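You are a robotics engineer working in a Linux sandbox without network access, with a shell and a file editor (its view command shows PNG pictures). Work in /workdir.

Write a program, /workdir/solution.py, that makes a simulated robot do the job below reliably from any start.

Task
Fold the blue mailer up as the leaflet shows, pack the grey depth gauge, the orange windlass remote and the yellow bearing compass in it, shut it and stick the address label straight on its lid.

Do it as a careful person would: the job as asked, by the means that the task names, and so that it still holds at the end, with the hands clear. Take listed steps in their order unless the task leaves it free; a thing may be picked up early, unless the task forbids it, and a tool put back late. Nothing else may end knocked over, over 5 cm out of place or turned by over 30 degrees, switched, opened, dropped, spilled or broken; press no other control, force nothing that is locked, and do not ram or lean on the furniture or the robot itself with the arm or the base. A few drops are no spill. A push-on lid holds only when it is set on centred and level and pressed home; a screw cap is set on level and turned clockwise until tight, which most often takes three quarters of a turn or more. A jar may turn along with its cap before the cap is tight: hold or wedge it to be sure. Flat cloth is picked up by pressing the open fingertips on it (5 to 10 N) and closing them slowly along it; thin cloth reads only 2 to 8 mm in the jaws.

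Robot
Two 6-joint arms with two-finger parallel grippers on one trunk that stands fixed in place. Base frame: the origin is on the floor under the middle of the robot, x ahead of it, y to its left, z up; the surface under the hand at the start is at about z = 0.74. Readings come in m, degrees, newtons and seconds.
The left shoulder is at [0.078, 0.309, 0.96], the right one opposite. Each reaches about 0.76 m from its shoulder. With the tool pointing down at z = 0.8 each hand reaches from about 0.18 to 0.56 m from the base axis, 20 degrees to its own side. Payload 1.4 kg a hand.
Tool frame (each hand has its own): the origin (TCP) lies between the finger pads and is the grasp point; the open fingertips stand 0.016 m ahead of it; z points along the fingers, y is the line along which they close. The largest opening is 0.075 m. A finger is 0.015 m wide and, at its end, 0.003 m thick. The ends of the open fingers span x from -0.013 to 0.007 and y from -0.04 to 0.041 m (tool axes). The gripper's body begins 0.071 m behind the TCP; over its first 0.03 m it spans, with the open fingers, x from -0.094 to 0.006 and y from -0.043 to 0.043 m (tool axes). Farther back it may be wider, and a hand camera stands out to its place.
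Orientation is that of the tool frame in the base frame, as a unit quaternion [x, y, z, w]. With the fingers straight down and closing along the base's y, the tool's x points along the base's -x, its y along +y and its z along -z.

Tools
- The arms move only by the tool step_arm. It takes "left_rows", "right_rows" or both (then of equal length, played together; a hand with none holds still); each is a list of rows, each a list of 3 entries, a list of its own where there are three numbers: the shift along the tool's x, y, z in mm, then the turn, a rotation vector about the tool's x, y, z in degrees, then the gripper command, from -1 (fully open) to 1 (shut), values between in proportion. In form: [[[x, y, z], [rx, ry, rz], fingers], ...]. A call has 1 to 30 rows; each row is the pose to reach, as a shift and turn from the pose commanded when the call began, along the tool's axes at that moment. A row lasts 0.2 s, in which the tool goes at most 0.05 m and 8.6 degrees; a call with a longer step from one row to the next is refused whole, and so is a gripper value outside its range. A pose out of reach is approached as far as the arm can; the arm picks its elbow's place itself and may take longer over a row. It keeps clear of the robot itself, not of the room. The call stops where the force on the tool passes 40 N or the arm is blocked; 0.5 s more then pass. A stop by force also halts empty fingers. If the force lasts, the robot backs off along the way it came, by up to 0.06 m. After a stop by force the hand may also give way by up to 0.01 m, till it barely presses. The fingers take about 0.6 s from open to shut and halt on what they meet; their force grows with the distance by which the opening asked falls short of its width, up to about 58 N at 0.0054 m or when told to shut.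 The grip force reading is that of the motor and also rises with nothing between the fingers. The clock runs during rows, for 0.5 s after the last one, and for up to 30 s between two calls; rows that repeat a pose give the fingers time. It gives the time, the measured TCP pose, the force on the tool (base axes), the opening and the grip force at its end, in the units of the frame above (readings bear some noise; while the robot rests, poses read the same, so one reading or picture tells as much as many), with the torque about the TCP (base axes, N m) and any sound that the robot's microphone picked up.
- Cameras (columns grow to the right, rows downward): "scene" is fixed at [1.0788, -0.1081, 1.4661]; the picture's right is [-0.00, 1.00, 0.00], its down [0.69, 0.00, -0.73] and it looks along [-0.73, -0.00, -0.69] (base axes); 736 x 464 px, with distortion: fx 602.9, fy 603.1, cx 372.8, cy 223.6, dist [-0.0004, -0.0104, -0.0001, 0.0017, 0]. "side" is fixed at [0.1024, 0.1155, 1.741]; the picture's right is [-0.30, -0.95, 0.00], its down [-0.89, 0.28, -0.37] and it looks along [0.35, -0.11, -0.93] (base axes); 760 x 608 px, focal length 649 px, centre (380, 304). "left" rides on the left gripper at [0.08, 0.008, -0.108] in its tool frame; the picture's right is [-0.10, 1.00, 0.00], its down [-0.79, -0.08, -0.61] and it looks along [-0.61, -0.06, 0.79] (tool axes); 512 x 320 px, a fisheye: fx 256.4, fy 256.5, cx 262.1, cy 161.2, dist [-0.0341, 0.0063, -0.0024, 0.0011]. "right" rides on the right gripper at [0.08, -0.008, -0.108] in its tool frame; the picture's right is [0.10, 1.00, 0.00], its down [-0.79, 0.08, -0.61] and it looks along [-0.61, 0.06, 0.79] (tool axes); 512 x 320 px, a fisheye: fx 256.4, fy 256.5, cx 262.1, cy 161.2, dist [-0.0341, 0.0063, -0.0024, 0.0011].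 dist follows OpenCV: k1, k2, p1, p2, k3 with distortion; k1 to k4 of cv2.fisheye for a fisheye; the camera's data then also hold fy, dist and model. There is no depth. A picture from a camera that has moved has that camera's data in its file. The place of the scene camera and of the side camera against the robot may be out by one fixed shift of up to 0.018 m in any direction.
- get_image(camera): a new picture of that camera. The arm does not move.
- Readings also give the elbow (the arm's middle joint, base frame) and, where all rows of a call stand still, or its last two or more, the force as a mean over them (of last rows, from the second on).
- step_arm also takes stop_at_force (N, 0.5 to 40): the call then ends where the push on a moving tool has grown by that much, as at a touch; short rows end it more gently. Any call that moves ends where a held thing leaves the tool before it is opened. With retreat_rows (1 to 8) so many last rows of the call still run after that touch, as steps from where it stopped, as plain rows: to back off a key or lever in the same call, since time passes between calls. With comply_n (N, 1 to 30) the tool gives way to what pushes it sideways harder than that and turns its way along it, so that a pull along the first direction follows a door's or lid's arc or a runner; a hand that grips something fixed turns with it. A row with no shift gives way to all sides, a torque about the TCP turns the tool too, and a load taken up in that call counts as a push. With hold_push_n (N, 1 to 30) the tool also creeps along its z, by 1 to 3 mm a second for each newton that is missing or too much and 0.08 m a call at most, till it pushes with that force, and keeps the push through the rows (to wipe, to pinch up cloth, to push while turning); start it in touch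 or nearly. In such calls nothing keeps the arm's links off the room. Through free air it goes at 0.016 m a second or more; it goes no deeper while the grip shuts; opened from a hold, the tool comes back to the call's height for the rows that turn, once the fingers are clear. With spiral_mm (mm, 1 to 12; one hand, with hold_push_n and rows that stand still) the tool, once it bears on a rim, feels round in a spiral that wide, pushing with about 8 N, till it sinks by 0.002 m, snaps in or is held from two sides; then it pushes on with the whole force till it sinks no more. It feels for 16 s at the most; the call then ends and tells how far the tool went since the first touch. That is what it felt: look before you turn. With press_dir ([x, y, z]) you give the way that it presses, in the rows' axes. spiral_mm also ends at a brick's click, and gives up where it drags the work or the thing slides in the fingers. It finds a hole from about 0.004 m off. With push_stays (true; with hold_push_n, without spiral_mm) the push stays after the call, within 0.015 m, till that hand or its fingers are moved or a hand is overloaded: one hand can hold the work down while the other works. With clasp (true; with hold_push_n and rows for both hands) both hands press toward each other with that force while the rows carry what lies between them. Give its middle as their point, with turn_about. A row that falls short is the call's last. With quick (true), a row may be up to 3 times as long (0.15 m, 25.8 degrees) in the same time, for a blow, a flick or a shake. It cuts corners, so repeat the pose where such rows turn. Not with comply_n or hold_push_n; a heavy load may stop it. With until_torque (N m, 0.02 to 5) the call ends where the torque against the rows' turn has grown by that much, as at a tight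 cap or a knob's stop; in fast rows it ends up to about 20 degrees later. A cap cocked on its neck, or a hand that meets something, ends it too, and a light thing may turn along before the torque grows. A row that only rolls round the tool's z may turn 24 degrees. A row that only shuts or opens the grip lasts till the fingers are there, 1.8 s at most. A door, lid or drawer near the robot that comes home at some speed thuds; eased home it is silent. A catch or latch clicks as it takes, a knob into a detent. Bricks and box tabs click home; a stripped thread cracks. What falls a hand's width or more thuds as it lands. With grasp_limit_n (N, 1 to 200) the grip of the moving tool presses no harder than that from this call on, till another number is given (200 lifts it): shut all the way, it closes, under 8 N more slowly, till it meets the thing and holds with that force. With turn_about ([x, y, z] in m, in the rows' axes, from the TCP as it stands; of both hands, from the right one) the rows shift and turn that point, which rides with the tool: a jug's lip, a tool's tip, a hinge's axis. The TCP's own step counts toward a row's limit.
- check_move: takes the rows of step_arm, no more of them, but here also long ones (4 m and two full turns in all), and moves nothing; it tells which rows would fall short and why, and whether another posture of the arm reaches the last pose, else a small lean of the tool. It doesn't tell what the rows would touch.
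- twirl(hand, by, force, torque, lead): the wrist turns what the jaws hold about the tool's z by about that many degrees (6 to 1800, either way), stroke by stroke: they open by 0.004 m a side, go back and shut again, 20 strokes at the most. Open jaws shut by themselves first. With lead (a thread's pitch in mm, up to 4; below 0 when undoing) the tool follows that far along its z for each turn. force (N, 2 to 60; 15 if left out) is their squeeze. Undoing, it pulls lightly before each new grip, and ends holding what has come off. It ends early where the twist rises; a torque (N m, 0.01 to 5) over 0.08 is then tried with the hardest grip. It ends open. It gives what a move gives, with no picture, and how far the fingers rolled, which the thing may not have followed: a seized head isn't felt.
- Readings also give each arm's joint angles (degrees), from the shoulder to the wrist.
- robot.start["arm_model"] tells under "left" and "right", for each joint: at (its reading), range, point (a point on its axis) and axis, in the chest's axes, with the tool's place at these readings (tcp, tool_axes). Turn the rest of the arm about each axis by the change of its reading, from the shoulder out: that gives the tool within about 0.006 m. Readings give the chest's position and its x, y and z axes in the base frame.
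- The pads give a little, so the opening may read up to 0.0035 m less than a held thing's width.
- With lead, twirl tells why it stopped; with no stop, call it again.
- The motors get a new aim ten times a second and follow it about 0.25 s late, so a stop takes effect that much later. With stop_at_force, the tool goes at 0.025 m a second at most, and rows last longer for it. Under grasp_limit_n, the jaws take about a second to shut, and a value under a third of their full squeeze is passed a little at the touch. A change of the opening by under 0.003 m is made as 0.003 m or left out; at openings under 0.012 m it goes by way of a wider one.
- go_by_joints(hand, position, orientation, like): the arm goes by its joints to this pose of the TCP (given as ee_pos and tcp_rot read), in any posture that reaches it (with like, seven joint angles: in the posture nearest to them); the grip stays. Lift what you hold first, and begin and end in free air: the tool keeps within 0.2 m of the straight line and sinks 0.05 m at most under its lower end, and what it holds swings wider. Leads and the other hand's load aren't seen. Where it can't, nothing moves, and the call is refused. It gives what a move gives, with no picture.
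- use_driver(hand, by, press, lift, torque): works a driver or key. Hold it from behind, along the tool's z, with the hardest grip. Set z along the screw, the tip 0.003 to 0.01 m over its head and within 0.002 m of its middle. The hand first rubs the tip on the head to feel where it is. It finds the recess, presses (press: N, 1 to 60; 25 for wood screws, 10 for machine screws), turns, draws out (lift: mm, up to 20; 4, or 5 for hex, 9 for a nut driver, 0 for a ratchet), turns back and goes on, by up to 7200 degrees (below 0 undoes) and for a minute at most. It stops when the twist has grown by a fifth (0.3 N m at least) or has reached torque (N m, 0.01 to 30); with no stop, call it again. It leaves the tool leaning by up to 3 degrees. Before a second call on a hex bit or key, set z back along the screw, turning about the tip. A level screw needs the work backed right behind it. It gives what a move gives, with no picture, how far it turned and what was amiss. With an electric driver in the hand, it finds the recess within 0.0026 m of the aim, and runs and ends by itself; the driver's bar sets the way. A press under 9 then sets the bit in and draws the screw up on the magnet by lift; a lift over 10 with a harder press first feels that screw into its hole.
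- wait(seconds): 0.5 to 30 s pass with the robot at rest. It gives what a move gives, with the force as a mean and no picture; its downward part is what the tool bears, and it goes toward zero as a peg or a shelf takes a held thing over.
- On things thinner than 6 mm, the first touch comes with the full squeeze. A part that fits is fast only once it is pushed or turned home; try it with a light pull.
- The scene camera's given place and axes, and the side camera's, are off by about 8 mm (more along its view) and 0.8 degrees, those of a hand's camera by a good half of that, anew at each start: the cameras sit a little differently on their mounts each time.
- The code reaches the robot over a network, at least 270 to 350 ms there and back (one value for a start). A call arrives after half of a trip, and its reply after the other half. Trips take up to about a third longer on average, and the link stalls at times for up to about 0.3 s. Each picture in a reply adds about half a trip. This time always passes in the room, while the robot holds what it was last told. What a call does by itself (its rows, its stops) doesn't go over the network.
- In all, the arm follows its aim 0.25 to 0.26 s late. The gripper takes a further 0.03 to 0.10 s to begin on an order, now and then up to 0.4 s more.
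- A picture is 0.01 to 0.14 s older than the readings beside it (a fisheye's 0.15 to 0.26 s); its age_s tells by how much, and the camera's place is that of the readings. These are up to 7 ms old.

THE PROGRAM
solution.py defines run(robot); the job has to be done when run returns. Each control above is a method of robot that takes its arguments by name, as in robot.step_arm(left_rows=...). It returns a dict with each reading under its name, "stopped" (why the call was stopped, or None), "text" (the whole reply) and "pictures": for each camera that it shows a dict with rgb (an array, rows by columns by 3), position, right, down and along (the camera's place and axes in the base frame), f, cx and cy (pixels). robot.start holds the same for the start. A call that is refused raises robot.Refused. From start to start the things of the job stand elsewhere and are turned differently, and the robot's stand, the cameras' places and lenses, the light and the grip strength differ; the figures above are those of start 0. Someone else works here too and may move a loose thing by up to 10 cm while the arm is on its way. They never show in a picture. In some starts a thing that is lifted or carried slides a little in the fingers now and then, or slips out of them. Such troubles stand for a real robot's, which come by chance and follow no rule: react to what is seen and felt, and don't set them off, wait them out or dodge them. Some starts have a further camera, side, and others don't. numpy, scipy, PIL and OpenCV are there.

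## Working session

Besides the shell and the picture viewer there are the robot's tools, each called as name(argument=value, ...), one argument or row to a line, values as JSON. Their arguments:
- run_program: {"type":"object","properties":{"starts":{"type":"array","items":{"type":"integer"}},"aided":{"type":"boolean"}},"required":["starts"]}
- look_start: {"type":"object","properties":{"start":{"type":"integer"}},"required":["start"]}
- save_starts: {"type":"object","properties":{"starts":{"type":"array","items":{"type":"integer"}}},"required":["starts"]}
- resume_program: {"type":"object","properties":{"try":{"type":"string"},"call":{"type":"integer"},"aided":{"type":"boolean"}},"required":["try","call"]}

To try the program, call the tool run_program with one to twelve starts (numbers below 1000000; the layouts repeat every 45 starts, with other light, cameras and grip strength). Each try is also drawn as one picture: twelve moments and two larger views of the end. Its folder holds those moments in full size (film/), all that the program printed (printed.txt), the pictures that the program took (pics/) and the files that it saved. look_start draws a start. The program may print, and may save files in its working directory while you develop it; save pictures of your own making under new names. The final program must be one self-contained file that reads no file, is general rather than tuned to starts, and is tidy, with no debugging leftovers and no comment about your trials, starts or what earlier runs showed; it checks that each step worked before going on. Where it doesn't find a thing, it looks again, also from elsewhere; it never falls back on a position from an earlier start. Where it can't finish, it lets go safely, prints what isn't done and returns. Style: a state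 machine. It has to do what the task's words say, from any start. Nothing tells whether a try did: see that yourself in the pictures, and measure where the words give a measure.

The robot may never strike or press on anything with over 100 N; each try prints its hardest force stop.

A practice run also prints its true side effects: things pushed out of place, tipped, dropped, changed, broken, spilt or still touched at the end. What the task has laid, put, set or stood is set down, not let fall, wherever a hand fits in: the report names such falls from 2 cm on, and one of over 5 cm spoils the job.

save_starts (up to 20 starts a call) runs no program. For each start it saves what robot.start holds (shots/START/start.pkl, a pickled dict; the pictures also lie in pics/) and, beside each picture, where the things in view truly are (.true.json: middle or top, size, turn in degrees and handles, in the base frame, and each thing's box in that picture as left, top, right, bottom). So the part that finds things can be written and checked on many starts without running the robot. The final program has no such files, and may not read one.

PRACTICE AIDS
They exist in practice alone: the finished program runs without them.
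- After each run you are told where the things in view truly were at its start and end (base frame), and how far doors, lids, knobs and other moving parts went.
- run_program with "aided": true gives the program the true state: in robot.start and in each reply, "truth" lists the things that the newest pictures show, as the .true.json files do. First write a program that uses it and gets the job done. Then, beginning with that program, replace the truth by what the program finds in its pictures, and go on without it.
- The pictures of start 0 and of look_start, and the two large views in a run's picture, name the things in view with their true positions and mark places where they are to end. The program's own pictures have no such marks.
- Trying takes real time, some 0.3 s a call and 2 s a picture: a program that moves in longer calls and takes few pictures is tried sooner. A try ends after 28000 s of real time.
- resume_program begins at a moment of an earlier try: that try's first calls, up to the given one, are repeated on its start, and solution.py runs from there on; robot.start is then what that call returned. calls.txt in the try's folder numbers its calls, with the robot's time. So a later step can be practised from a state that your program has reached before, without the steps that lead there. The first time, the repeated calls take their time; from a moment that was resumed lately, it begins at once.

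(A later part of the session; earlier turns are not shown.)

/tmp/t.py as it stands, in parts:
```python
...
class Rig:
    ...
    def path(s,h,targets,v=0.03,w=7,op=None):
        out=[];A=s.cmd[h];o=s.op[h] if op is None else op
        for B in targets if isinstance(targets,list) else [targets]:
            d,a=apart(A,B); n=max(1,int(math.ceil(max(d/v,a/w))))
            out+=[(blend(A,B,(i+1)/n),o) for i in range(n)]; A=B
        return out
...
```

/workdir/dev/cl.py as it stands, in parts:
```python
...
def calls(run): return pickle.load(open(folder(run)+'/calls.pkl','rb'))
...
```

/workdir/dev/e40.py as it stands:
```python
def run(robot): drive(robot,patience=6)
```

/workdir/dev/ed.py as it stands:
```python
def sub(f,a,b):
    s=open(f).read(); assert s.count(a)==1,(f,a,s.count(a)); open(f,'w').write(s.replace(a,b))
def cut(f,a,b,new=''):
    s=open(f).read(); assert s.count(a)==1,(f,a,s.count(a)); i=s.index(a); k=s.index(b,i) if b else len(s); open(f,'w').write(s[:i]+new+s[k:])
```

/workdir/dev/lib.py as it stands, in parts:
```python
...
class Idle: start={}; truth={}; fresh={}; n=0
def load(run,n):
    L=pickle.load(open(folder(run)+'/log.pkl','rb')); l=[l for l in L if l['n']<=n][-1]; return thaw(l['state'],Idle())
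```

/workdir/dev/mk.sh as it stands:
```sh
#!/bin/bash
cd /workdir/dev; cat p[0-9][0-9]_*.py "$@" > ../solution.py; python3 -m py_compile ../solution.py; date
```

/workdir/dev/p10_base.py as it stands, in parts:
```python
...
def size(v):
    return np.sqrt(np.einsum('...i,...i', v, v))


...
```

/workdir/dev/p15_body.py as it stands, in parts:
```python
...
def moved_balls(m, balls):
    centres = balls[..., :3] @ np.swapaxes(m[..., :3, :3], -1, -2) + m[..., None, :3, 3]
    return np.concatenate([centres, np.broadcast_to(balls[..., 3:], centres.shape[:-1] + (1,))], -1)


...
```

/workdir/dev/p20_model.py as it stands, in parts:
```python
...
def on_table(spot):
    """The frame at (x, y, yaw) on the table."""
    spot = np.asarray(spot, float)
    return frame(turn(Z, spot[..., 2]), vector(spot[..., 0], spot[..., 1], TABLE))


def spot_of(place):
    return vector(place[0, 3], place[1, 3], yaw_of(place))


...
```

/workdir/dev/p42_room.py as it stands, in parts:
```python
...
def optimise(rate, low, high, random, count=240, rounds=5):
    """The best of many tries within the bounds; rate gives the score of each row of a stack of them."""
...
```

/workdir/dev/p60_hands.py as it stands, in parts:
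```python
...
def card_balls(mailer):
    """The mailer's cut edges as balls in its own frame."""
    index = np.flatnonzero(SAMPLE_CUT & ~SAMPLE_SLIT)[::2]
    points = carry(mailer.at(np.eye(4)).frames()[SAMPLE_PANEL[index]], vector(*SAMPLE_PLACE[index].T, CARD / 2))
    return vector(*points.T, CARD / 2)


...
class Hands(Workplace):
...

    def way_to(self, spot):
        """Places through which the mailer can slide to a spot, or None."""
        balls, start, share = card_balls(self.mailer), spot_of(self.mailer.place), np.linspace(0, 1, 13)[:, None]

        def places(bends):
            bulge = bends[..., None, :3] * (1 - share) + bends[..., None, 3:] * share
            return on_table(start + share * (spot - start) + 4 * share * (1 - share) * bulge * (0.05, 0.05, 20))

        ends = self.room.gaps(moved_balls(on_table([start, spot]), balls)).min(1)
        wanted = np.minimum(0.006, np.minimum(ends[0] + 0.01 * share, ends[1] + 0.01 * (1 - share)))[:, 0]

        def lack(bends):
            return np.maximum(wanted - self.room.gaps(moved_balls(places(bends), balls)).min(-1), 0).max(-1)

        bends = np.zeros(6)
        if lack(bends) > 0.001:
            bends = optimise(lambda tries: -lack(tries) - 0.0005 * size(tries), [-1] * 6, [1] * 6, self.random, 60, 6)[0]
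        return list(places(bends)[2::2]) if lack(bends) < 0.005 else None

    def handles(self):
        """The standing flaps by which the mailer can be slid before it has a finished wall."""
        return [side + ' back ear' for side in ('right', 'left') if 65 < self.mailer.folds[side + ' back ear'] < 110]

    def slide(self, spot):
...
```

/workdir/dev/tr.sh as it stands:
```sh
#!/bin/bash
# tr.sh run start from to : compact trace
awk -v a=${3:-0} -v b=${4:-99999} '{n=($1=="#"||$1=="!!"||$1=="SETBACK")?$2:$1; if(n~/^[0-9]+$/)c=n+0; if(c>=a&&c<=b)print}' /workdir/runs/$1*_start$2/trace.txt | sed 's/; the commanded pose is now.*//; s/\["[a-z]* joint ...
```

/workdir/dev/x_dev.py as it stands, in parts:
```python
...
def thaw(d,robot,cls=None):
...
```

```bash
cd /workdir/dev; cat p40_arm.py; sed -n 1,60p p10_base.py
```

```text
# ---------------------------------------------------------------- moving the arms

STIFFNESS = np.radians([80, 80, 80, 10, 10, 10.0])
FRICTION = np.array([0.16, 0.38, 0.25, 0.24, 0.26, 0.22])
SLACK = np.array([0.15, 0.15, 0.2, 0.25, 0.2, 0.25])
SAG = np.array([0, 0.05, 0.08, 0.45, 0.28, 0])
LINK_MASSES = np.array([0, 1.2, 0.98, 0.47, 0.36, 0.6])
LINK_CENTRES = np.array([(0, 0, 0), (0, 0, 0.13), (0.12, 0, 0.05), (0.06, 0, 0.05), (0.03, 0, 0), (0.08, 0, 0)])


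class Setback(Exception):
    """A step did not go as it should."""


def gravity_torque(frames):
    borne = np.triu(np.ones((6, 6))) * LINK_MASSES
    centres = borne @ carry(frames[..., :6, :, :], LINK_CENTRES)
    twists = joint_twists(frames)
    return -9.81 * (twists[..., 2] * borne.sum(1) + (twists[..., 3:] * cross(centres, Z)).sum(-1))


class Step:
    """A true pose of the tool with its opening, and the force that the point `at` is to exert there.

    `card` is the mailer as it will then be, `touch` names the panels that the fingers may touch, and `told` is the
    opening asked for where it differs from the one expected. A step that is `loose` does not move with the mailer.
    """

    loose = False

    def __init__(self, pose, opening, force=(0, 0, 0), at=None, card=None, touch=(), told=None, moment=(0, 0, 0)):
        self.pose, self.opening, self.force, self.moment = pose, opening, np.asarray(force, float), np.asarray(moment, float)
        self.at = carry(pose, (0, 0, TIP)) if at is None else at
        self.card, self.touch, self.told = card, touch, opening if told is None else told

    def boosted(self, factor):
        return Step(self.pose, self.opening, self.force * factor, self.at, self.card, self.touch, self.told, self.moment)

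    def moved(self, m):
        m = np.eye(4) if self.loose else m
        return Step(m @ self.pose, self.opening, turned(m, self.force), carry(m, self.at), self.card, self.touch, self.told,
                    turned(m, self.moment))

    def yielding(self, frames):
        """How far each joint's aim has to lie beyond its place for the force."""
        return (joint_torques(frames, self.at, self.force) + (joint_twists(frames)[..., 3:] * self.moment[..., None, :]).sum(-1)) / STIFFNESS


class Arm:
    """One arm: what it was last told, and how its readings relate to where it truly is."""

    def __init__(self, hand, reading):
        self.hand = hand
        self.nominal, self.true = Linkage(hand), Linkage(hand)
        self.read(reading)
        self.aim, self.grip = self.reading.copy(), self.opening
        self.errors = np.array([np.zeros(6), SAG])
        self.mount = np.eye(4)
        self.seen, self.trim, self.heading, self.load, self.bias = np.zeros((5, 6))
        self.goal, self.step, self.adrift = self.reading.copy(), None, False

    def read(self, reading):
        self.reading = self.nominal.solve(pose_of(self.hand, reading))[0]
        self.opening = reading[self.hand + '_opening']
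        self.squeeze = reading[self.hand + '_grasp_force']
        self.force = np.array(reading[self.hand + '_ft_force'])

    def error(self, q):
        """How far the joints truly are from these readings: by a fixed amount, and by the weight on each."""
        return self.errors[0] + self.errors[1] * gravity_torque(self.nominal.frames(q)) + self.seen

    def joints_at(self, q):
        return q + self.error(q)

    def reading_at(self, joints):
        return joints - self.error(joints - self.errors[0])

    @property
    def joints(self):
        return self.joints_at(self.reading)

    @property
    def pose(self):
        return self.true.tool(self.joints)

    @property
    def meant(self):
        """The true pose that the arm was last sent to."""
        return self.true.tool(self.joints_at(self.goal))

    def row(self, goal, load, opening):
        """The aim that brings the joints to goal against their friction and a load."""
        self.heading = np.where(abs(goal - self.goal) > 0.02, np.sign(goal - self.goal), self.heading)
        self.goal, self.load = goal, load
        return np.clip(goal + load + self.trim + FRICTION * self.heading, JOINT_LOW + 0.3, JOINT_HIGH - 0.3), opening

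    def resync(self):
        self.aim, self.goal = self.reading.copy(), self.reading.copy()
        self.heading, self.load = np.zeros((2, 6))
        self.adrift = True


class Motion:
    """Plays steps on the robot and keeps both arms' state."""

    def __init__(self, robot):
        self.robot, self.reply, self.clicks = robot, robot.start, 0
        self.arms = {hand: Arm(hand, robot.start) for hand in SIDE}

    def order(self, tool, **arguments):
        try:
            self.reply = reply = getattr(self.robot, tool)(**arguments)
        except self.robot.Refused as refusal:
            for hand in SIDE:
                if hand + '_rows' in arguments:
                    self.arms[hand].resync()
            raise Setback(f'a move was refused: {refusal}')
        self.clicks += sum(line.count('click') for line in reply['text'].splitlines() if line.startswith('heard'))
        for arm in self.arms.values():
            arm.read(reply)

    def wait(self, seconds):
        self.order('wait', seconds=seconds)

    def anchor(self, hand):
        """In free air: tells the robot outright where the arm is to be, so that both count their moves from there."""
        arm = self.arms[hand]
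        arm.resync()
        pose = arm.nominal.tool(arm.aim)
        with contextlib.suppress(Setback):
            self.order('go_by_joints', hand=hand, position=pose[:3, 3].tolist(), like=self.reply[hand + '_joint angles'],
                       orientation=Rotation.from_matrix(pose[:3, :3]).as_quat().tolist())
            arm.trim, arm.adrift = np.zeros(6), False

    def rows_for(self, paths, speed, rate):
        """The rows for each hand, and for each row the number of the step that it leads to."""
        rows, numbers, shares = {hand: [] for hand in paths}, [], np.linspace(0, 1, 5)[:, None]
        for k in range(max(len(path) for path in paths.values())):
            legs, count = {}, 1
            for hand, path in paths.items():
                arm, step = self.arms[hand], path[min(k, len(path) - 1)]
                joints = arm.true.solve(step.pose)[0]
                goal, load = arm.reading_at(joints), step.yielding(arm.true.frames(joints))
                arm.bias = arm.bias * load.any()
                load = load + arm.bias
                legs[hand] = (arm.goal, goal, arm.load, load, step.told)
                for extra, most, most_turn in ((0, speed, rate), (1, 0.035, 6.5)):
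                    poses = arm.nominal.tool((arm.goal + extra * arm.load) * (1 - shares) + (goal + extra * load) * shares)
                    way, angle = 4 * np.max(apart(poses[:-1], poses[1:]), axis=1)
                    count = max(count, math.ceil(max(way / most, angle / most_turn) - 0.01))
            for hand, (a, b, load_a, load_b, opening) in legs.items():
                for t in np.arange(1, count + 1) / count:
                    rows[hand].append(self.arms[hand].row(a + t * (b - a), load_a + t * (load_b - load_a), opening))
            numbers += [k] * count
        return rows, numbers

    def play(self, paths, speed=0.03, rate=6.5, slips=0, **options):
        """Goes through the steps of one or both hands.

        speed (m) and rate (degrees) are the most for one row; slips is how often a hold may be lost on the way.
        """
        rows, numbers = self.rows_for(paths, speed, rate)
        for k in range(0, len(numbers), 30):
            call = {}
            for hand, aims in rows.items():
                arm = self.arms[hand]
                back = inverse(arm.nominal.tool(arm.aim))
                moves = [(back @ arm.nominal.tool(q), opening) for q, opening in aims[k:k + 30]]
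                call[hand + '_rows'] = [[(m[:3, 3] * 1000).tolist(), np.degrees(rotvec(m[:3, :3])).tolist(),
                                         float(np.clip(1 - 2 * opening / OPEN, -1, 1))] for m, opening in moves]
                arm.aim, arm.grip = aims[k:k + 30][-1]
            self.order('step_arm', **call, **options)
            if self.reply['stopped'] or 'out of reach' in self.reply['text']:
                holds = {hand: [arm.step] for hand, arm in self.arms.items() if hand not in paths and arm.load.any()}
                for hand in SIDE if self.reply['stopped'] else paths:
                    self.arms[hand].resync()
                slip = re.search(r'row (\d+).*left the tool', self.reply['stopped'] or '')
                if slip and slips:
                    rest = {hand: path[min(numbers[k + int(slip[1]) - 1], len(path) - 1):] for hand, path in paths.items()}
                    return self.play(rest | holds, speed, rate, slips - 1, **options)
                raise Setback(self.reply['stopped'] or 'the arm fell short of a pose')
        for hand, path in paths.items():
            self.arms[hand].step = path[-1]

    def move(self, hand, steps, **options):
        self.play({hand: steps if isinstance(steps, list) else [steps]}, **options)

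    def bear(self, hand, steps, boost=1.0, **options):
        """Goes through steps that push on something, with as much more or less force as it takes to keep up."""
        arm = self.arms[hand]
        for step in steps:
            self.move(hand, step.boosted(boost), **options)
            if size(step.force) > 0.5:
                torques = joint_torques(arm.true.frames(arm.joints), step.at, step.force)
                lack = torques @ (arm.goal - arm.reading) / (torques @ (torques / STIFFNESS))
                boost = float(np.clip(boost + 0.5 * lack, 0.3, 2.2))
        return boost

    def follow(self, paths, within=0.0015, **options):
        """Goes through the steps one by one, and makes up for what the first hand lags behind them."""
        arm = self.arms[next(iter(paths))]
        for steps in zip(*paths.values()):
            for attempt in range(3):
                self.play({name: [step] for name, step in zip(paths, steps)}, **options)
                if size(carry(arm.pose, (0, 0, TIP)) - carry(arm.meant, (0, 0, TIP))) < within:
                    break
                arm.bias = np.clip(arm.bias + 0.7 * (arm.goal - arm.reading), -3, 3)

    def settle(self, hands, within=0.0012):
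        """In free air: takes up what the joints still lack of their goal."""
        for attempt in range(3):
            paths = {}
            for hand in hands:
                arm = self.arms[hand]
                pose, (way, angle) = arm.meant, apart(arm.pose, arm.meant)
                lack = arm.goal - arm.reading
                if abs(lack).max() > 4:
                    arm.resync()
                    paths[hand] = [Step(pose, arm.grip)]
                elif way > within or angle > 0.6:
                    arm.trim = np.clip(arm.trim + 0.8 * lack, -2, 2)
                    arm.goal = np.where(abs(lack) > 0.08, arm.reading, arm.goal)
                    paths[hand] = [Step(pose, arm.grip)]
            if not paths:
                return
            self.play(paths)
import contextlib
import copy
import functools
import math
import re

import cv2
import numpy as np
from scipy.optimize import least_squares
from scipy.spatial.transform import Rotation


# ---------------------------------------------------------------- rigid motions
# Most of these also take stacks of vectors, angles or frames.

X, Y, Z = np.eye(3)


def vector(*parts):
    return np.stack(np.broadcast_arrays(*parts), -1).astype(float)


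def scaled(v, factor):
    return v * np.asarray(factor, float)[..., None]


def size(v):
    return np.sqrt(np.einsum('...i,...i', v, v))


def unit(v):
    return scaled(v, 1 / np.maximum(size(v), 1e-12))


def cross(a, b):
    a, b = np.asarray(a, float), np.asarray(b, float)
    return a[..., [1, 2, 0]] * b[..., [2, 0, 1]] - a[..., [2, 0, 1]] * b[..., [1, 2, 0]]


def turn(axis, degrees):
    """Rotation matrix about an axis."""
    skew = cross(np.eye(3), unit(axis)[..., None, :])
    angle = np.radians(degrees)[..., None, None]
    return np.eye(3) + np.sin(angle) * skew + (1 - np.cos(angle)) * (skew @ skew)


def frame(rotation=np.eye(3), position=(0, 0, 0)):
    m = np.zeros(np.broadcast_shapes(np.shape(rotation)[:-2], np.shape(position)[:-1]) + (4, 4))
    m[..., :3, :3], m[..., :3, 3], m[..., 3, 3] = rotation, position, 1
    return m


def shift(x, y, z):
    return frame(position=vector(x, y, z))


def turned(m, v):
    """The vector v, turned as the frame or rotation m is."""
    return (m[..., :3, :3] @ np.asarray(v, float)[..., None])[..., 0]
```

```bash
cd /workdir/dev; cat p30_fit.py p45_eyes.py | head -260
```

```text
# ---------------------------------------------------------------- the mailer in pictures

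def outline_samples(step=0.004):
    """Points on the panels' outlines: panel, place, outward normal, and whether the edge is a cut one."""
    polygons = [p[3].astype(np.float32) for p in PANELS.values()]
    rows = []
    for index, polygon in enumerate(polygons):
        for a, b in zip(polygon, np.roll(polygon, -1, 0)):
            length = float(np.linalg.norm(b - a))
            normal = np.array([b[1] - a[1], a[0] - b[0]]) / length
            count = max(1, int(length / step))
            for t in (np.arange(count) + 0.5) / count:
                u, v = a + t * (b - a)
                notch, tab = abs(v) < 0.012 and u < -0.12, abs(v) > 0.24 and 0.02 < abs(u) < 0.045
                beside = tuple(float(c) for c in (u, v) + normal * 0.0005)
                cut = all(cv2.pointPolygonTest(p, beside, False) < 0 for p in polygons)
                far = tuple(float(c) for c in (u, v) + normal * 0.005)
                slit = cut and any(cv2.pointPolygonTest(p, far, False) >= 0 for p in polygons)
                if not notch and not tab:
                    rows.append((index, u, v, *normal, cut, slit))
    rows = np.array(rows)
    return rows[:, 0].astype(int), rows[:, 1:3], rows[:, 3:5], rows[:, 5] > 0, rows[:, 6] > 0


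def carried_by():
    """[i, j]: whether panel i moves when the crease of panel j is folded."""
    table = np.zeros((len(NAMES), len(NAMES)), bool)
    for i, name in enumerate(NAMES):
        while name is not None:
            table[i, NAMES.index(name)] = True
            name = PANELS[name][0]
    return table


def outline_bounds():
    """For each panel the half planes (nx, ny, offset) that bound it."""
    bounds = np.zeros((len(NAMES), max(len(p[3]) for p in PANELS.values()), 3))
    for index, (_, _, _, outline) in enumerate(PANELS.values()):
        hull = cv2.convexHull(outline.astype(np.float32))[:, 0].astype(float)
        for k, (a, b) in enumerate(zip(hull, np.roll(hull, -1, 0))):
            normal = unit((b[1] - a[1], a[0] - b[0]))
            bounds[index, k] = *normal, normal @ a
    return bounds


SAMPLE_PANEL, SAMPLE_PLACE, SAMPLE_NORMAL, SAMPLE_CUT, SAMPLE_SLIT = outline_samples()
CARRIED, BOUNDS = carried_by(), outline_bounds()


def first_hits(frames, eye, points):
    """Where the rays through these points first meet a panel: the share of the way (inf for none), the panel."""
    rotation, origin = frames[:, :3, :3], frames[:, :3, 3]
    start = np.einsum('pi,pij->pj', eye - origin, rotation)
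    rays = (points - eye) @ rotation
    with np.errstate(divide='ignore', invalid='ignore'):
        share = (CARD / 2 - start[:, None, 2]) / rays[..., 2]
        place = start[:, None, :2] + share[..., None] * rays[..., :2]
        inside = (place @ BOUNDS[..., :2].transpose(0, 2, 1) <= BOUNDS[:, None, :, 2] + 1e-9).all(2)
    share = np.where(inside & (share > 0), share, np.inf)
    return share.min(0), share.argmin(0)


def visible_edges(view, frames):
    """Edge samples that the view should show: index, place, outward direction, and whether card lies behind."""
    m = frames[SAMPLE_PANEL]
    middle = np.einsum('nij,nj->ni', m[:, :3, :2], SAMPLE_PLACE) + m[:, :3, 2] * CARD / 2 + m[:, :3, 3]
    normal = np.einsum('nij,nj->ni', m[:, :3, :2], SAMPLE_NORMAL)
    face = m[:, :3, 2]
    distance = np.linalg.norm(middle - view.eye, axis=1)
    out = np.cross(np.cross(face, normal), middle - view.eye)
    out *= (np.sign((out * normal).sum(1) + 1e-12) / np.linalg.norm(out, axis=1))[:, None]
    facing = (face * (view.eye - middle)).sum(1) / distance
    corner = middle + scaled(face, np.sign(np.where(SAMPLE_CUT, facing, (face * out).sum(1))) * CARD / 2)
    pixel = (distance / view.focal[0])[:, None]
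    beyond, other = first_hits(frames, view.eye, corner + out * 3.5 * pixel)
    before = first_hits(frames, view.eye, middle - normal * 0.001)[0]
    clear = 1 - 0.004 / distance
    backed = np.isfinite(beyond)
    beside = np.where(SAMPLE_SLIT[:, None], normal * 0.005, out * 0.0007)
    slit = ~backed & np.isfinite(first_hits(frames, view.eye, middle + beside)[0])
    askew = abs((frames[other, :3, 2] * face).sum(1)) < 0.85
    keep = (~slit & (distance > 0.06) & (abs(facing) * 0.05 > 7 * pixel[:, 0]) & (before > clear) & (beyond > clear) & view.shows(view.project(corner), 5)
            & (~backed | (SAMPLE_CUT & askew & (beyond > 1 + 0.006 / distance))))
    index = np.flatnonzero(keep)
    index = index[~view.hidden(corner[index])]
    return index, corner[index], out[index], backed[index]


def find_edges(view, pixels, normals, reach, backed):
    """For each line across an edge: how far out the picture shows the edge (nan where it does not)."""
    spacing = np.maximum(reach / 16, 0.4)[:, None]
    steps = np.arange(-24, 25) * spacing
    lines = pixels[:, None] + steps[..., None] * normals[:, None]
    blue, light = view.sample(view.blueness, lines), view.sample(view.light, lines)
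    steps, inner, outer = steps[:, 7:-7], blue[:, :-14], blue[:, 14:]
    fall = (blue[:, 5:-9] - blue[:, 9:-5]) * ((inner > 0.12) & (outer < 0.6 * inner - 0.08))
    shade = abs(light[:, 5:-9] - light[:, 9:-5]) * ((inner > 0.12) & (outer > 0.12))
    strength = np.where(backed[:, None], shade, fall) * (abs(steps) <= reach[:, None] + spacing)
    strength *= view.shows(lines[:, 7:-7])
    best = np.clip((strength * (1 - 0.4 * (steps / reach[:, None]) ** 2)).argmax(1), 1, steps.shape[1] - 2)
    rows = np.arange(len(best))
    a, b, c = strength[rows, best - 1], strength[rows, best], strength[rows, best + 1]
    offset = steps[rows, best] + spacing[:, 0] * np.clip(0.5 * (a - c) / (a - 2 * b + c - 1e-9), -1, 1)
    return np.where((b > 0.06) & (b >= a) & (b >= c), offset, np.nan)


class Fit:
    """Moves the mailer, its folds and the cameras, each within its doubt, till the edges match the pictures."""

    def __init__(self, mailer, views, place_doubt, fold_doubt, rounds=9):
        self.start, self.views, self.place_doubt = mailer, [copy.copy(view) for view in views], place_doubt
        self.fold_doubt = np.array([fold_doubt.get(name, 0.0) for name in NAMES[1:]])
        self.start_poses = [view.pose for view in views]
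        self.bounds = np.cumsum([0, place_doubt.shape[1], len(self.fold_doubt)] + [v.slack.shape[1] for v in views])
        self.x = np.zeros(self.bounds[-1])
        self.mailer = mailer
        for k in range(rounds):
            self.improve(3 * 0.6 ** k if k < rounds - 2 else 0)

    def part(self, k):
        return slice(self.bounds[k], self.bounds[k + 1])

    def measure(self, k, frames, width):
        """Rows of the linear problem for one view."""
        view = self.views[k]
        index, points, out, backed = visible_edges(view, frames)
        if not len(index):
            return np.zeros((0, len(self.x))), *np.zeros((4, 0))
        pixels = view.project(points)
        slope = np.stack([view.project(points + a * 1e-5) - pixels for a in (X, Y, Z)], 2) * 1e5
        along = np.einsum('nij,nj->ni', slope, np.cross(out, points - view.eye))
        normals = along[:, ::-1] * (1, -1) / np.linalg.norm(along, axis=1)[:, None]
        normals *= np.sign(np.einsum('ni,nij,nj->n', normals, slope, out))[:, None]
        pull = np.einsum('ni,nij->nj', normals, slope)
        lever = np.c_[pull, np.cross(points, pull)]
        creases = twist(carry(frames, CREASE_POINTS), turned(frames, CREASE_AXES))
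        rows = np.zeros((len(index), len(self.x)))
        rows[:, self.part(0)] = lever @ self.place_doubt
        rows[:, self.part(1)] = (lever @ creases.T * CARRIED[SAMPLE_PANEL[index]])[:, 1:] * np.radians(self.fold_doubt)
        rows[:, self.part(2 + k)] = -lever @ view.slack
        reach = np.clip(width * np.linalg.norm(rows, axis=1), 2.5, 45)
        noise = np.hypot(0.4, 0.0005 * np.linalg.norm(pull, axis=1)) * np.where(backed, 1.7, 1)
        return rows, find_edges(view, pixels, normals, reach, backed), np.maximum(noise, reach / 5), index, backed

    def improve(self, width):
        frames = self.mailer.frames()
        parts = [self.measure(k, frames, width) for k in range(len(self.views))]
        rows, offsets, noise, index, backed = (np.concatenate(column) for column in zip(*parts))
        found = np.isfinite(offsets)
        self.telling = abs(rows[:, self.part(1)]) > 0.08 * self.fold_doubt
        rows, offsets, noise = rows[found], offsets[found], noise[found]
        step = np.zeros(len(self.x))
        for scale in (3, 2, 1.5, 1.2, 1):
            weight = 0.25 / noise ** 2 / (1 + ((offsets - rows @ step) / (scale * noise)) ** 2)
            self.information = (rows.T * weight) @ rows
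            step = np.linalg.solve(self.information + np.eye(len(step)), (rows.T * weight) @ offsets - self.x)
        self.x += step
        self.spread = np.sqrt(np.diag(np.linalg.inv(self.information + np.eye(len(step)))))
        matched = np.zeros(len(found), bool)
        matched[found] = abs(offsets - rows @ step) < 2 * noise
        self.panel, self.matched, self.backed = SAMPLE_PANEL[index.astype(int)], matched, backed > 0
        folds = np.array(list(self.start.folds.values())) + self.x[self.part(1)] * self.fold_doubt
        self.mailer = Mailer(twisted(self.start.place, self.place_doubt @ self.x[self.part(0)]), zip(NAMES[1:], folds))
        for k, view in enumerate(self.views):
            view.pose = twisted(self.start_poses[k], view.slack @ self.x[self.part(2 + k)])

    @property
    def quality(self):
        """The share of the expected outline that the pictures show where it should be."""
        return self.matched[~self.backed].sum() / max(30, (~self.backed).sum())

    @property
    def score(self):
        return (np.where(self.matched, 1, -1) * np.where(self.backed, 0.5, 1)).sum()

    def shows(self, name):
        """Whether the pictures pin down the angle of a crease."""
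        k = NAMES.index(name) - 1
        own = self.matched[self.telling[:, k]]
        return own.sum() >= max(12, 0.55 * len(own)) and self.spread[self.part(1)][k] * self.fold_doubt[k] < 1.4


def insight(view, frames, name):
    """How much a view would tell of the angle of a crease."""
    k = NAMES.index(name)
    index, points, out, backed = visible_edges(view, frames)
    own = CARRIED[SAMPLE_PANEL[index], k]
    motion = cross(turned(frames[k], CREASE_AXES[k]), points - carry(frames[k], CREASE_POINTS[k]))
    rates = np.minimum(abs((motion * out).sum(1)) / size(points - view.eye), 0.15)
    return (rates ** 2 * np.where(backed, 0.25, 1))[own].sum() * min(1.0, (~own & ~backed).sum() / 100)


def panel_loops():
    """The panels' outlines with their long sides cut up, for lenses that bend them: panel and place of each point."""
    rows = [(index, *(a + t * (b - a)), CARD / 2) for index, (_, _, _, outline) in enumerate(PANELS.values())
            for a, b in zip(outline, np.roll(outline, -1, 0)) for t in np.arange(0, 1, 1 / math.ceil(size(b - a) / 0.05))]
    rows = np.array(rows)
    return rows[:, 0].astype(int), rows[:, 1:]


LOOP_PANEL, LOOP_PLACE = panel_loops()


def coverage(views, mailers):
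    """For each of the mailers: by how much its silhouettes in the views cover more blue than other colours."""
    points = np.array([carry(mailer.frames()[LOOP_PANEL], LOOP_PLACE) for mailer in mailers])
    scores, cuts = np.zeros(len(mailers)), np.flatnonzero(np.diff(LOOP_PANEL)) + 1
    for view in views:
        evidence = cv2.resize(view.evidence(['blue'], ['wood', 'green', 'grey', 'dark', 'white']), None, fx=1 / 3, fy=1 / 3,
                              interpolation=cv2.INTER_AREA)
        area = (3 * max(size(points.mean((0, 1)) - view.eye), 0.2) / view.focal[0]) ** 2
        for k, pixels in enumerate(np.clip((view.project(points) - 1) / 3, -3000, 3000)):
            mask = np.zeros(evidence.shape, np.uint8)
            for loop in np.split((8 * pixels).astype(np.int32), cuts):
                cv2.fillPoly(mask, [loop], 1, shift=3)
            scores[k] += area * evidence[mask > 0].sum()
    return scores


def seek(views, mailer, metres, degrees, ranges, random):
    """The mailer, moved so far at the most and with folds within their ranges, that best covers the blue."""
    def guess(x, y, yaw, *folds):
        return Mailer(mailer.place @ frame(turn(Z, yaw), (x, y, 0)), mailer.folds | dict(zip(ranges, folds)))

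    bounds = [(-metres, metres)] * 2 + [(-degrees, degrees)] + list(ranges.values())
    best = optimise(lambda tries: coverage(views, [guess(*row) for row in tries]), *zip(*bounds), random, 90, 9)[0]
    return guess(*best)


# ---------------------------------------------------------------- looking

def own_hand_mask(view, tool, opening):
    """Where a hand camera's picture shows the hand itself."""
    finger = np.array([(0.007, 0, 0.016), (0.007, 0.003, 0.016), (-0.005, 0, 0.016), (-0.005, 0.003, 0.016),
                       (0.007, 0.007, -0.018), (0.007, 0.022, -0.055), (0.007, 0.022, -0.068), (0.007, 0, -0.068),
                       (-0.05, 0, -0.033), (-0.094, 0, -0.05), (-0.094, 0, -0.068)]) + (0, opening / 2, 0)
    palm = np.array([(x, y, z) for x in (-0.094, 0.008) for y in (-0.05, 0, 0.05) for z in (-0.062, -0.1)])
    mask = np.zeros(view.size[::-1], np.uint8)
    for part in (finger, finger * (1, -1, 1), palm):
        cv2.fillConvexPoly(mask, cv2.convexHull(view.project(carry(tool, part)).round().astype(np.int32)), 1)
    return cv2.dilate(mask, np.ones((7, 7), np.uint8))


def rim_mask(view):
    """The black corners of a fisheye's picture."""
    rim = cv2.morphologyEx((view.smooth.max(2) < 14).astype(np.uint8), cv2.MORPH_OPEN, np.ones((5, 5), np.uint8))
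    rim[:, 70:-70] = 0
    return cv2.dilate(rim, np.ones((7, 7), np.uint8))


class Eyes:
    """Takes pictures with the cameras' corrected places, and calibrates the arms and cameras on the flat blank."""

    ERROR_DOUBT = np.array([(1, 1, 1, 3, 2.5, 2.5), (0, 0.05, 0.12, 0.2, 0.2, 0)])
    STAND_DOUBT = np.array([0.01, 0.008, 0.006, 0.01, 0.02, 0.001])
    MOUNT_DOUBT = np.array([0.004, 0.004, 0.008, 0.007, 0.007, 0.007])

    def __init__(self, motion):
```

```bash
cd /workdir/dev; sed -n 1,110p p42_room.py; W=200 ./tr.sh 075 39 0 2000 | grep -n -E "slide|station|SETBACK|^#" | head -40; cat t95.py
```

```text
# ---------------------------------------------------------------- keeping clear
# Margins are scaled so that 0 is a touch or a limit and 1 is comfortable.

BERTH = np.r_[np.clip(0.25 * (TIP - SHUT_HAND[:, 2]), 0.004, 0.012), np.full(sum(len(b) for _, b in ARM), 0.015)]
FINGERS, FINGERTIPS = np.flatnonzero(JAW), np.flatnonzero(SHUT_HAND[:, 2] > 0.005)
FAR = 0.03


def nearby(columns, corners):
    """The indices of the balls, given as rows of x, y, z and radius, that may be near the hull of the corners."""
    low, high = corners.min(0) - FAR, corners.max(0) + FAR
    near = np.flatnonzero(columns[2] - columns[3] < high[2])
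    for k in (1, 0):
        near = near[abs(columns[k, near] - (low[k] + high[k]) / 2) - columns[3, near] < (high[k] - low[k]) / 2]
    return near


def clearance(balls, others):
    """The least gap between each of a stack of sets of balls and one other set."""
    if others.ndim > 2:
        return ball_gap(balls, others)
    columns = balls.reshape(-1, 4).T.astype(np.float32, order='C')
    gaps = np.full(columns.shape[1], 2 * FAR)
    for radius in np.unique(others[:, 3]):
        centres = others[others[:, 3] == radius, :3].astype(np.float32)
        near = nearby(columns, np.vstack([centres - radius, centres + radius]))
        own = columns.take(near, 1)
        squares = (np.c_[-2 * centres, (centres ** 2).sum(1)] @ np.vstack([own[:3], np.ones_like(own[0])])).min(0)
        gaps[near] = np.minimum(gaps[near], np.sqrt(abs(squares + (own[:3] ** 2).sum(0))) - radius - own[3])
    return gaps.reshape(balls.shape[:-1]).min(-1)


def card_gaps(balls, frames, spared=()):
    """For each ball the gap to the nearest panel; the panels that are spared do not count for the fingers."""
    columns, corners = balls.reshape(-1, 4).T.copy(), carry(frames[LOOP_PANEL], LOOP_PLACE)
    gaps, index = np.full(columns.shape[1], FAR), nearby(columns, corners)
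    columns, finger = columns.take(index, 1), index % balls.shape[-2] < len(FINGERS)
    for k, (name, m, bounds) in enumerate(zip(NAMES, frames, BOUNDS)):
        near = nearby(columns, corners[LOOP_PANEL == k])
        near = near[~finger[near]] if name in spared else near
        local = m[:3, :3].T @ (columns[:3].take(near, 1) - m[:3, 3:])
        beside, above = (bounds[:, :2] @ local[:2] - bounds[:, 2:]).max(0), abs(local[2] - CARD / 2) - CARD / 2
        gap = np.hypot(np.maximum(beside, 0), np.maximum(above, 0)) - columns[3, near]
        gaps[index[near]] = np.minimum(gaps[index[near]], gap)
    return gaps.reshape(balls.shape[:-1])


class Posture:
    """An arm at some true joint angles: where it is, and where the robot's own guard takes it to be."""

    def __init__(self, arm, joints, opening, load=0, held=None):
        aim = arm.reading_at(joints) + load
        frames = arm.true.frames(joints)
        self.margin = (joint_margin(aim) - 1.5) / 10
        self.balls, self.told = arm_balls(frames, opening), arm_balls(arm.nominal.frames(aim), opening)
        self.held = None if held is None else moved_balls(frames[..., 6, :, :], held)

    def margin_to(self, other):
        gap = np.minimum(clearance(self.balls, other.balls) - 0.002, clearance(self.told, other.told) - 0.007)
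        if self.held is not None:
            gap = np.minimum(gap, clearance(self.held, other.balls))
        return gap / 0.015


class Room:
    """What the arms must keep clear of: the table, the robot itself, and boxes around the things on the table."""

    def __init__(self):
        self.boxes = {}
        self.edge = 0.0  # the x of the table's near edge

    def add(self, name, place, half):
        corners = np.array([(x, y, z) for x in (-1, 1) for y in (-1, 1) for z in (-1, 1)]) * half
        self.boxes[name] = (inverse(place), np.array(half), carry(place, corners))

    def remove(self, *names):
        for name in names:
            self.boxes.pop(name, None)

    def gaps(self, balls):
        """For each ball the gap to the nearest box."""
        flat = balls.reshape(-1, 4)
        columns, gaps = flat.T.copy(), np.minimum(box_gaps(flat, *BASE), FAR)
        for back, half, corners in self.boxes.values():
            near = nearby(columns, corners)
            gaps[near] = np.minimum(gaps[near], box_gaps(moved_balls(back, flat[near]), (0, 0, 0), half))
        return gaps.reshape(balls.shape[:-1])

    def margins(self, posture, card, other, touch=(), moved=np.eye(4)):
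        """[..., 6]: margins to the joints' ends, the robot, the other arm, the things, the table and the (moved) card."""
        balls, told = posture.balls, posture.told[..., :HAND, :]
        own = np.minimum(box_gaps(told, *BASE), box_gaps(told, *TRUNK)).min(-1)
        own = np.minimum(own, ball_gap(told, posture.told[..., HAND:HAND + 6, :])) - 0.007
        things, table = self.gaps(balls) - 0.002, balls[..., 2] - balls[..., 3] - TABLE
        panels = card_gaps(moved_balls(inverse(moved), balls), card, touch)
        if touch:
            table[..., FINGERTIPS] = panels[..., FINGERTIPS] = 1
        things, table, panels = ((gaps / BERTH).min(-1) for gaps in (things, table, panels))
        if posture.held is not None:
            held = posture.held
            things = np.minimum(things, self.gaps(held).min(-1) / 0.012)
            table = np.minimum(table, (held[..., 2] - held[..., 3] - TABLE).min(-1) / 0.012)
            panels = np.minimum(panels, card_gaps(held, card).min(-1) / 0.012)
        return vector(posture.margin, own / 0.012, 2 if other is None else posture.margin_to(other), things, table, panels)

    def route(self, arm, end, opening, card, other, held=None):
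        """True joint angles to go through from where the arm is to end, or None."""
        def margin(joints):
1:# 0 survey t0 cpu1 | 
2:# 31 find the things t59 cpu14 | 
10:# 43 crease the flaps t84 cpu16 | 
18:# 64 crease the flaps t139 cpu22 | Rinner=10
25:# 77 crease the flaps t171 cpu27 | RbkE=4 Rinner=10
32:# 89 crease the flaps t192 cpu32 | RbkE=9 Rinner=10
38:# 125 crease the flaps t258 cpu37 | RbkE=86 Rinner=10
45:# 144 crease the flaps t312 cpu42 | RbkE=86 Rinner=10 LbkE=11
51:# 179 crease the flaps t371 cpu47 | RbkE=86 Rinner=10 LbkE=88
53: station 0.9 (0.304 -0.196 -11) l 1s
58: slide True (0.304 -0.196 -11) -> (0.303 -0.198 -11)
62:# 210 crease the flaps t431 cpu53 | RbkE=86 Rinner=10 LbkE=88
67:# 227 crease the flaps t468 cpu54 | RbkE=86 Rinner=10 Linner=11 LbkE=88
68:# 227 lift the back t468 cpu54 | RbkE=86 Rinner=10 Linner=11 LbkE=88
75:# 257 lift the back t527 cpu60 | RbkE=86 bk=26 Rinner=10 Linner=11 LbkE=88
77: station 0.9 (0.360 -0.189 24) r 2s
82: slide True (0.360 -0.189 24) -> (0.362 -0.191 24)
89:# 305 lift the back t622 cpu69 | RbkE=86 bk=43 Rinner=10 Linner=11 LbkE=88
90:# 305 fold the front t622 cpu69 | RbkE=86 bk=43 Rinner=10 Linner=11 LbkE=88
94:# 321 fold the front t661 cpu71 | RbkE=86 bk=42 Rinner=10 Linner=11 LbkE=88
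98:# 336 fold the front t690 cpu73 | RbkE=86 bk=42 Rinner=10 Linner=11 LbkE=88 fr=5
103:# 350 fold the front t722 cpu74 | RbkE=86 bk=42 Rinner=10 Linner=11 LbkE=88 fr=18
105: station 1.0 (0.398 -0.188 29) r 3s
110: slide True (0.398 -0.188 29) -> (0.399 -0.190 28)
116:# 403 fold the front t867 cpu133 | RbkE=86 bk=44 Rinner=10 Linner=11 LbkE=88 fr=87 RfrE=-12 LfrE=-11
117:# 403 fold the ears t867 cpu133 | RbkE=86 bk=44 Rinner=10 Linner=11 LbkE=88 fr=87 RfrE=-12 LfrE=-11
126:# 438 fold the ears t944 cpu141 | RbkE=86 bk=43 Rinner=10 Linner=11 LbkE=88 fr=87 RfrE=87 LfrE=-11
128: station 0.9 (0.360 -0.188 -40) l 2s
129: slide False (0.360 -0.188 -40) -> (0.399 -0.190 28)
130: SETBACK 438 there is no room for the hands fold_ears/crank_over/begin/prepare
133:# 445 fold the ears t975 cpu158 | RbkE=86 bk=43 Rinner=10 Linner=11 LbkE=88 fr=87 RfrE=87 LfrE=-11
135: station 0.9 (0.357 -0.188 -40) l 2s
140: SETBACK 459 row 3 (right hand): the arm was blocked
141: SETBACK 468 the mailer is not where it was recover/look/look
142: SETBACK 472 the mailer is not where it was recover/look/look
143: SETBACK 476 the mailer is not where it was recover/look/look
144: SETBACK 480 the mailer is not where it was recover/look/look
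145: SETBACK 484 the mailer is not where it was recover/look/look
from lib import *
import sys
for run in sorted(glob.glob('/workdir/runs/07[125]_start*')):
    C=pickle.load(open(run+'/calls.pkl','rb')); L=pickle.load(open(run+'/log.pkl','rb')); out=[]
    for k,c in enumerate(C):
        if c['tool']=='step_arm' and c['stack'][1:3]==['move','slide'] and C[k-1]['stack'][2]=='grasp':
            while C[k+1]['stack'][1:3]==['move','slide'] and C[k]['rows'][[h for h in SIDE if c['rows'][h]][0]]==30: k+=1
            h=[h for h in SIDE if c['rows'][h]][0]; a=C[k]['arms'][h]; w,an=apart(a['pose'],a['meant'])
            la=[l for l in L if l['n']<c['n']][-1]; lb=[l for l in L if l['n']>C[k]['n']][0]
            j=thaw(la['state'],Idle()); e=thaw(lb['state'],Idle()).mailer.place
            t=[t for l in L if l['n']>C[k]['n'] for t in l['truth'] or [] if t['name']=='blue mailer'][0]
            t0=[t for l in L if l['n']<c['n'] for t in l['truth'] or [] if t['name']=='blue mailer'][-1]
            way=j.way_to(spot_of(e)); g=j.room.gaps(moved_balls(np.array(way),card_balls(j.mailer))).min()*1000 if way else -99
            d=spot_of(e)-spot_of(j.mailer.place)
            out.append('%s%d d%.0f r%.0f/%.0f g%.0f lag%.0f/%.0f'%('L' if j.locked else 'e',c['n'],1000*size(d[:2]),d[2],t['yaw']-t0['yaw'],g,1000*w,an))
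    print(os.path.basename(run)[1:3],os.path.basename(run)[9:],' | '.join(out))
```

```bash
cd /workdir/dev; python3 - <<'EOF'
from ed import *
f='p60_hands.py'
cut(f,"    def way_to(self, spot):","    def handles(self):",'''    def way_to(self, spot):
        """Places through which the mailer can slide to a spot without brushing anything, or None."""
        balls, start, share = card_balls(self.mailer), spot_of(self.mailer.place), np.linspace(0, 1, 25)[:, None]

        def places(bends):
            bulge = bends[..., None, :3] * (1 - share) + bends[..., None, 3:] * share
            return on_table(start + share * (spot - start) + 4 * share * (1 - share) * bulge * (0.07, 0.07, 20))

        def gaps(bends):
            return self.room.gaps(moved_balls(places(bends), balls)).min(-1)

        def lack(bends):
            off_table = self.room.edge + 0.05 - places(bends)[..., 0, 3]
            return np.maximum(np.maximum(wanted - gaps(bends), off_table), 0).max(-1)

        bends = np.zeros(6)
        ends = gaps(bends)[[0, -1]]
        wanted = np.minimum(0.011, np.minimum(ends[0] + 0.03 * share, ends[1] + 0.03 * (1 - share)))[:, 0]
        if lack(bends) > 0.003:
            bends = optimise(lambda tries: -lack(tries) - 0.002 * size(tries), [-1] * 6, [1] * 6, self.random, 80, 7)[0]
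        return list(places(bends)[4::4]) if gaps(bends).min() > min(0.0045, *ends) - 0.001 else None

''')
EOF
cat > t96.py <<'EOF'
from lib import *
import sys,time
for run in sorted(glob.glob('/workdir/runs/07[25]_start*')):
    C=pickle.load(open(run+'/calls.pkl','rb')); L=pickle.load(open(run+'/log.pkl','rb')); out=[]
    for k,c in enumerate(C):
        if c['tool']=='step_arm' and c['stack'][1:3]==['move','slide'] and C[k-1]['stack'][2]=='grasp':
            la=[l for l in L if l['n']<c['n']][-1]; lb=[l for l in L if l['n']>c['n']+3][1]
            j=thaw(la['state'],Idle()); e=thaw(lb['state'],Idle()).mailer.place
            t=time.time(); way=j.way_to(spot_of(e)); t=time.time()-t
            b=card_balls(j.mailer)
            g=(j.room.gaps(moved_balls(np.array([j.mailer.place]+way),b)).min(1)*1000).round().astype(int).tolist() if way else None
            d=spot_of(e)-spot_of(j.mailer.place)
            dev=max(size(spot_of(w)[:2]-(spot_of(j.mailer.place)+(i+1)/6*d)[:2]) for i,w in enumerate(way)) if way else 0
            if not way or min(g)<8 or dev>0.01: out.append('%s%d d%.0f r%.0f g%s dev%.0f %.0fs'%('L' if j.locked else 'e',c['n'],1000*size(d[:2]),d[2],g,1000*dev,t))
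    print(os.path.basename(run)[1:3],os.path.basename(run)[9:],' | '.join(out))
EOF
cat lib.py | head -30; ./mk.sh x_dev.py e40.py; OMP_NUM_THREADS=1 OPENBLAS_NUM_THREADS=1 python3 t96.py
```

```text
from util import *
import time
for f in sorted(glob.glob('/workdir/dev/p[0-7][0-9]_*.py'))+['/workdir/dev/x_dev.py']: exec(compile(open(f).read(),f,'exec'))
def true_mailer(T):
    m=[t for t in T if t['name']=='blue mailer'][0]
    return Mailer(frame(turn(Z,m['yaw']+90),(m['centre'][0],m['centre'][1],0.74)),{SHORT(t['name']):t['now'] for t in T if 'now' in t})
def overlay(view,mailer,scale=1,im=None):
    im=cv2.resize(view.rgb,None,fx=scale,fy=scale,interpolation=cv2.INTER_CUBIC) if im is None else im
    i,p,o,b=visible_edges(view,mailer.frames())
    for a,bb in zip((view.project(p)+0.5)*scale-0.5,b): cv2.circle(im,tuple(int(v) for v in a.round()),0 if scale<2 else 1,(255,0,255) if bb else (255,255,0),-1)
    return im
def tile(ims,n,name='a'):
    h=max(i.shape[0] for i in ims); w=max(i.shape[1] for i in ims)
    ims=[np.pad(i,((0,h-i.shape[0]),(0,w-i.shape[1]),(0,0))) for i in ims]
    while len(ims)%n: ims.append(0*ims[0])
    save(name,np.vstack([np.hstack(ims[j:j+n]) for j in range(0,len(ims),n)]))
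def draw(steps,axes=(0,2),scale=1100,W=300,H=330,centre=(0.02,0.13),every=1):
    ims=[]
    for s in steps[::every]:
        if s.card is None: continue
        im=np.full((H,W,3),255,np.uint8); B=inverse(s.card.place)
        px=lambda p:np.stack([(p[...,axes[0]]-centre[0])*scale+W/2,H/2-(p[...,axes[1]]-centre[1])*scale],-1).round().astype(np.int32)
        for n,m in zip(NAMES,s.card.frames()):
            o=PANELS[n][3]; cv2.polylines(im,[px(carry(B@m,vector(o[:,0],o[:,1],CARD/2)))],True,(0,0,255) if n in s.touch else(160,160,220),1)
        for b in moved_balls(B@s.pose,SHUT_HAND+scaled(JAW,s.opening)[...,None]*(0,.5,0,0)): cv2.circle(im,tuple(int(v) for v in px(b)),max(1,int(b[3]*scale)),(60,60,60),1)
        a=carry(B,s.at); cv2.line(im,tuple(int(v) for v in px(a)),tuple(int(v) for v in px(a+turned(B,s.force)*0.01)),(255,0,0),2)
        cv2.putText(im,'%.0f'%(1000*s.opening),(3,14),0,0.5,(0,0,0),1); ims.append(im)
    return ims
def folder(run): return sorted(glob.glob('/workdir/runs/%s*'%run),key=len)[0]
class Replay:
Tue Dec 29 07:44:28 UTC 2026
72 12 e433 d9 r-43 g[3, 11, 17, 17, 12, 12, 12] dev12 1s
72 13 
72 15 e203 d128 r-43 g[24, 29, 15, 22, 11, 14, 9] dev59 1s | e307 d43 r48 g[19, 14, 12, 12, 13, 17, 14] dev10 1s | e354 d19 r-35 g[13, 16, 14, 13, 14, 13, 9] dev10 1s
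72 16 e130 d40 r3 g[-2, 6, 14, 13, 11, 9, 7] dev0 0s | e265 d51 r-9 g[8, 18, 23, 22, 15, 12, 8] dev19 1s | e361 d74 r10 g[7, 10, 12, 12, 11, 10, 8] dev15 1s | e441 d3 r6 g[8, 10, 10, 10, 10, 10, 8] dev32 1s | e482 d3 r-15 g[8, 10, 10, 10, 9, 9, 9] dev29 1s | e525 d57 r-10 g[8, 11, 12, 14, 19, 19, 7] dev30 1s
72 18 e171 d64 r-20 g[12, 30, 22, 12, 11, 11, 8] dev18 1s | e371 d18 r19 g[14, 12, 9, 9, 6, 7, 7] dev45 1s | e452 d24 r-17 g[8, 8, 8, 9, 9, 11, 10] dev56 1s
72 20 e294 d82 r-18 g[28, 23, 13, 15, 17, 14, 8] dev17 1s | e388 d23 r-33 g[9, 5, 6, 7, 8, 10, 8] dev66 1s | e429 d32 r34 g[12, 13, 9, 10, 10, 11, 10] dev70 1s
72 21 e213 d72 r19 g[6, 15, 21, 21, 20, 16, 7] dev16 1s | e310 d73 r-24 g[13, 14, 11, 12, 14, 15, 11] dev13 1s | e430 d13 r32 g[10, 14, 11, 11, 12, 11, 7] dev67 1s | e476 d22 r-37 g[4, 10, 12, 12, 10, 11, 12] dev69 2s
72 22 e170 d20 r19 g[8, 13, 16, 16, 16, 12, 7] dev12 1s | e256 d72 r8 g[8, 16, 18, 16, 14, 12, 8] dev25 1s
72 24 e261 d8 r-45 g[8, 17, 12, 14, 19, 14, 8] dev12 1s | e524 d38 r-47 g[18, 14, 14, 12, 11, 12, 13] dev10 1s
72 25 e147 d38 r7 g[5, 15, 17, 15, 12, 10, 7] dev0 0s | e250 d42 r28 g[9, 14, 13, 15, 22, 15, 2] dev52 1s | e358 d38 r-59 g[1, 3, 8, 9, 9, 8, 7] dev46 2s | e414 d17 r21 g[7, 10, 14, 18, 16, 12, 8] dev32 1s | e461 d24 r-29 g[8, 10, 10, 10, 10, 10, 6] dev40 1s | e506 d56 r30 g[6, 11, 12, 11, 12, 16, 3] dev48 1s
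72 27 e286 d62 r-8 g[8, 13, 16, 20, 18, 12, 7] dev39 1s | e406 d19 r-40 g[6, 11, 13, 12, 16, 16, 9] dev43 2s | e452 d16 r46 g[9, 15, 18, 17, 13, 10, 3] dev41 1s | e479 d4 r-39 g[5, 12, 12, 14, 15, 13, 9] dev37 1s
72 33 e379 d60 r-50 g[30, 30, 30, 29, 18, 13, 8] dev16 1s | e429 d22 r43 g[9, 12, 14, 19, 18, 13, 19] dev22 1s
75 28 e361 d11 r-24 g[10, 12, 16, 12, 15, 17, 14] dev35 1s
75 29 
75 30 
75 32 
75 34 e401 d60 r-42 g[11, 21, 19, 18, 16, 12, 7] dev21 2s | e448 d59 r21 g[7, 13, 17, 17, 16, 15, 18] dev13 1s
75 35 e380 d35 r-33 g[14, 19, 19, 17, 16, 13, 8] dev14 1s
75 37 
75 38 
75 39 e191 d72 r-18 g[7, 11, 14, 17, 18, 17, 7] dev23 1s | e266 d55 r35 g[9, 21, 15, 12, 12, 12, 7] dev38 2s | e363 d42 r4 g[3, 9, 12, 13, 14, 13, 7] dev24 2s | e458 d2 r-0 g[5, 12, 14, 16, 16, 13, 8] dev3 1s
75 41 
75 42 
75 43 e235 d68 r5 g[18, 14, 17, 19, 21, 15, 6] dev0 0s
```

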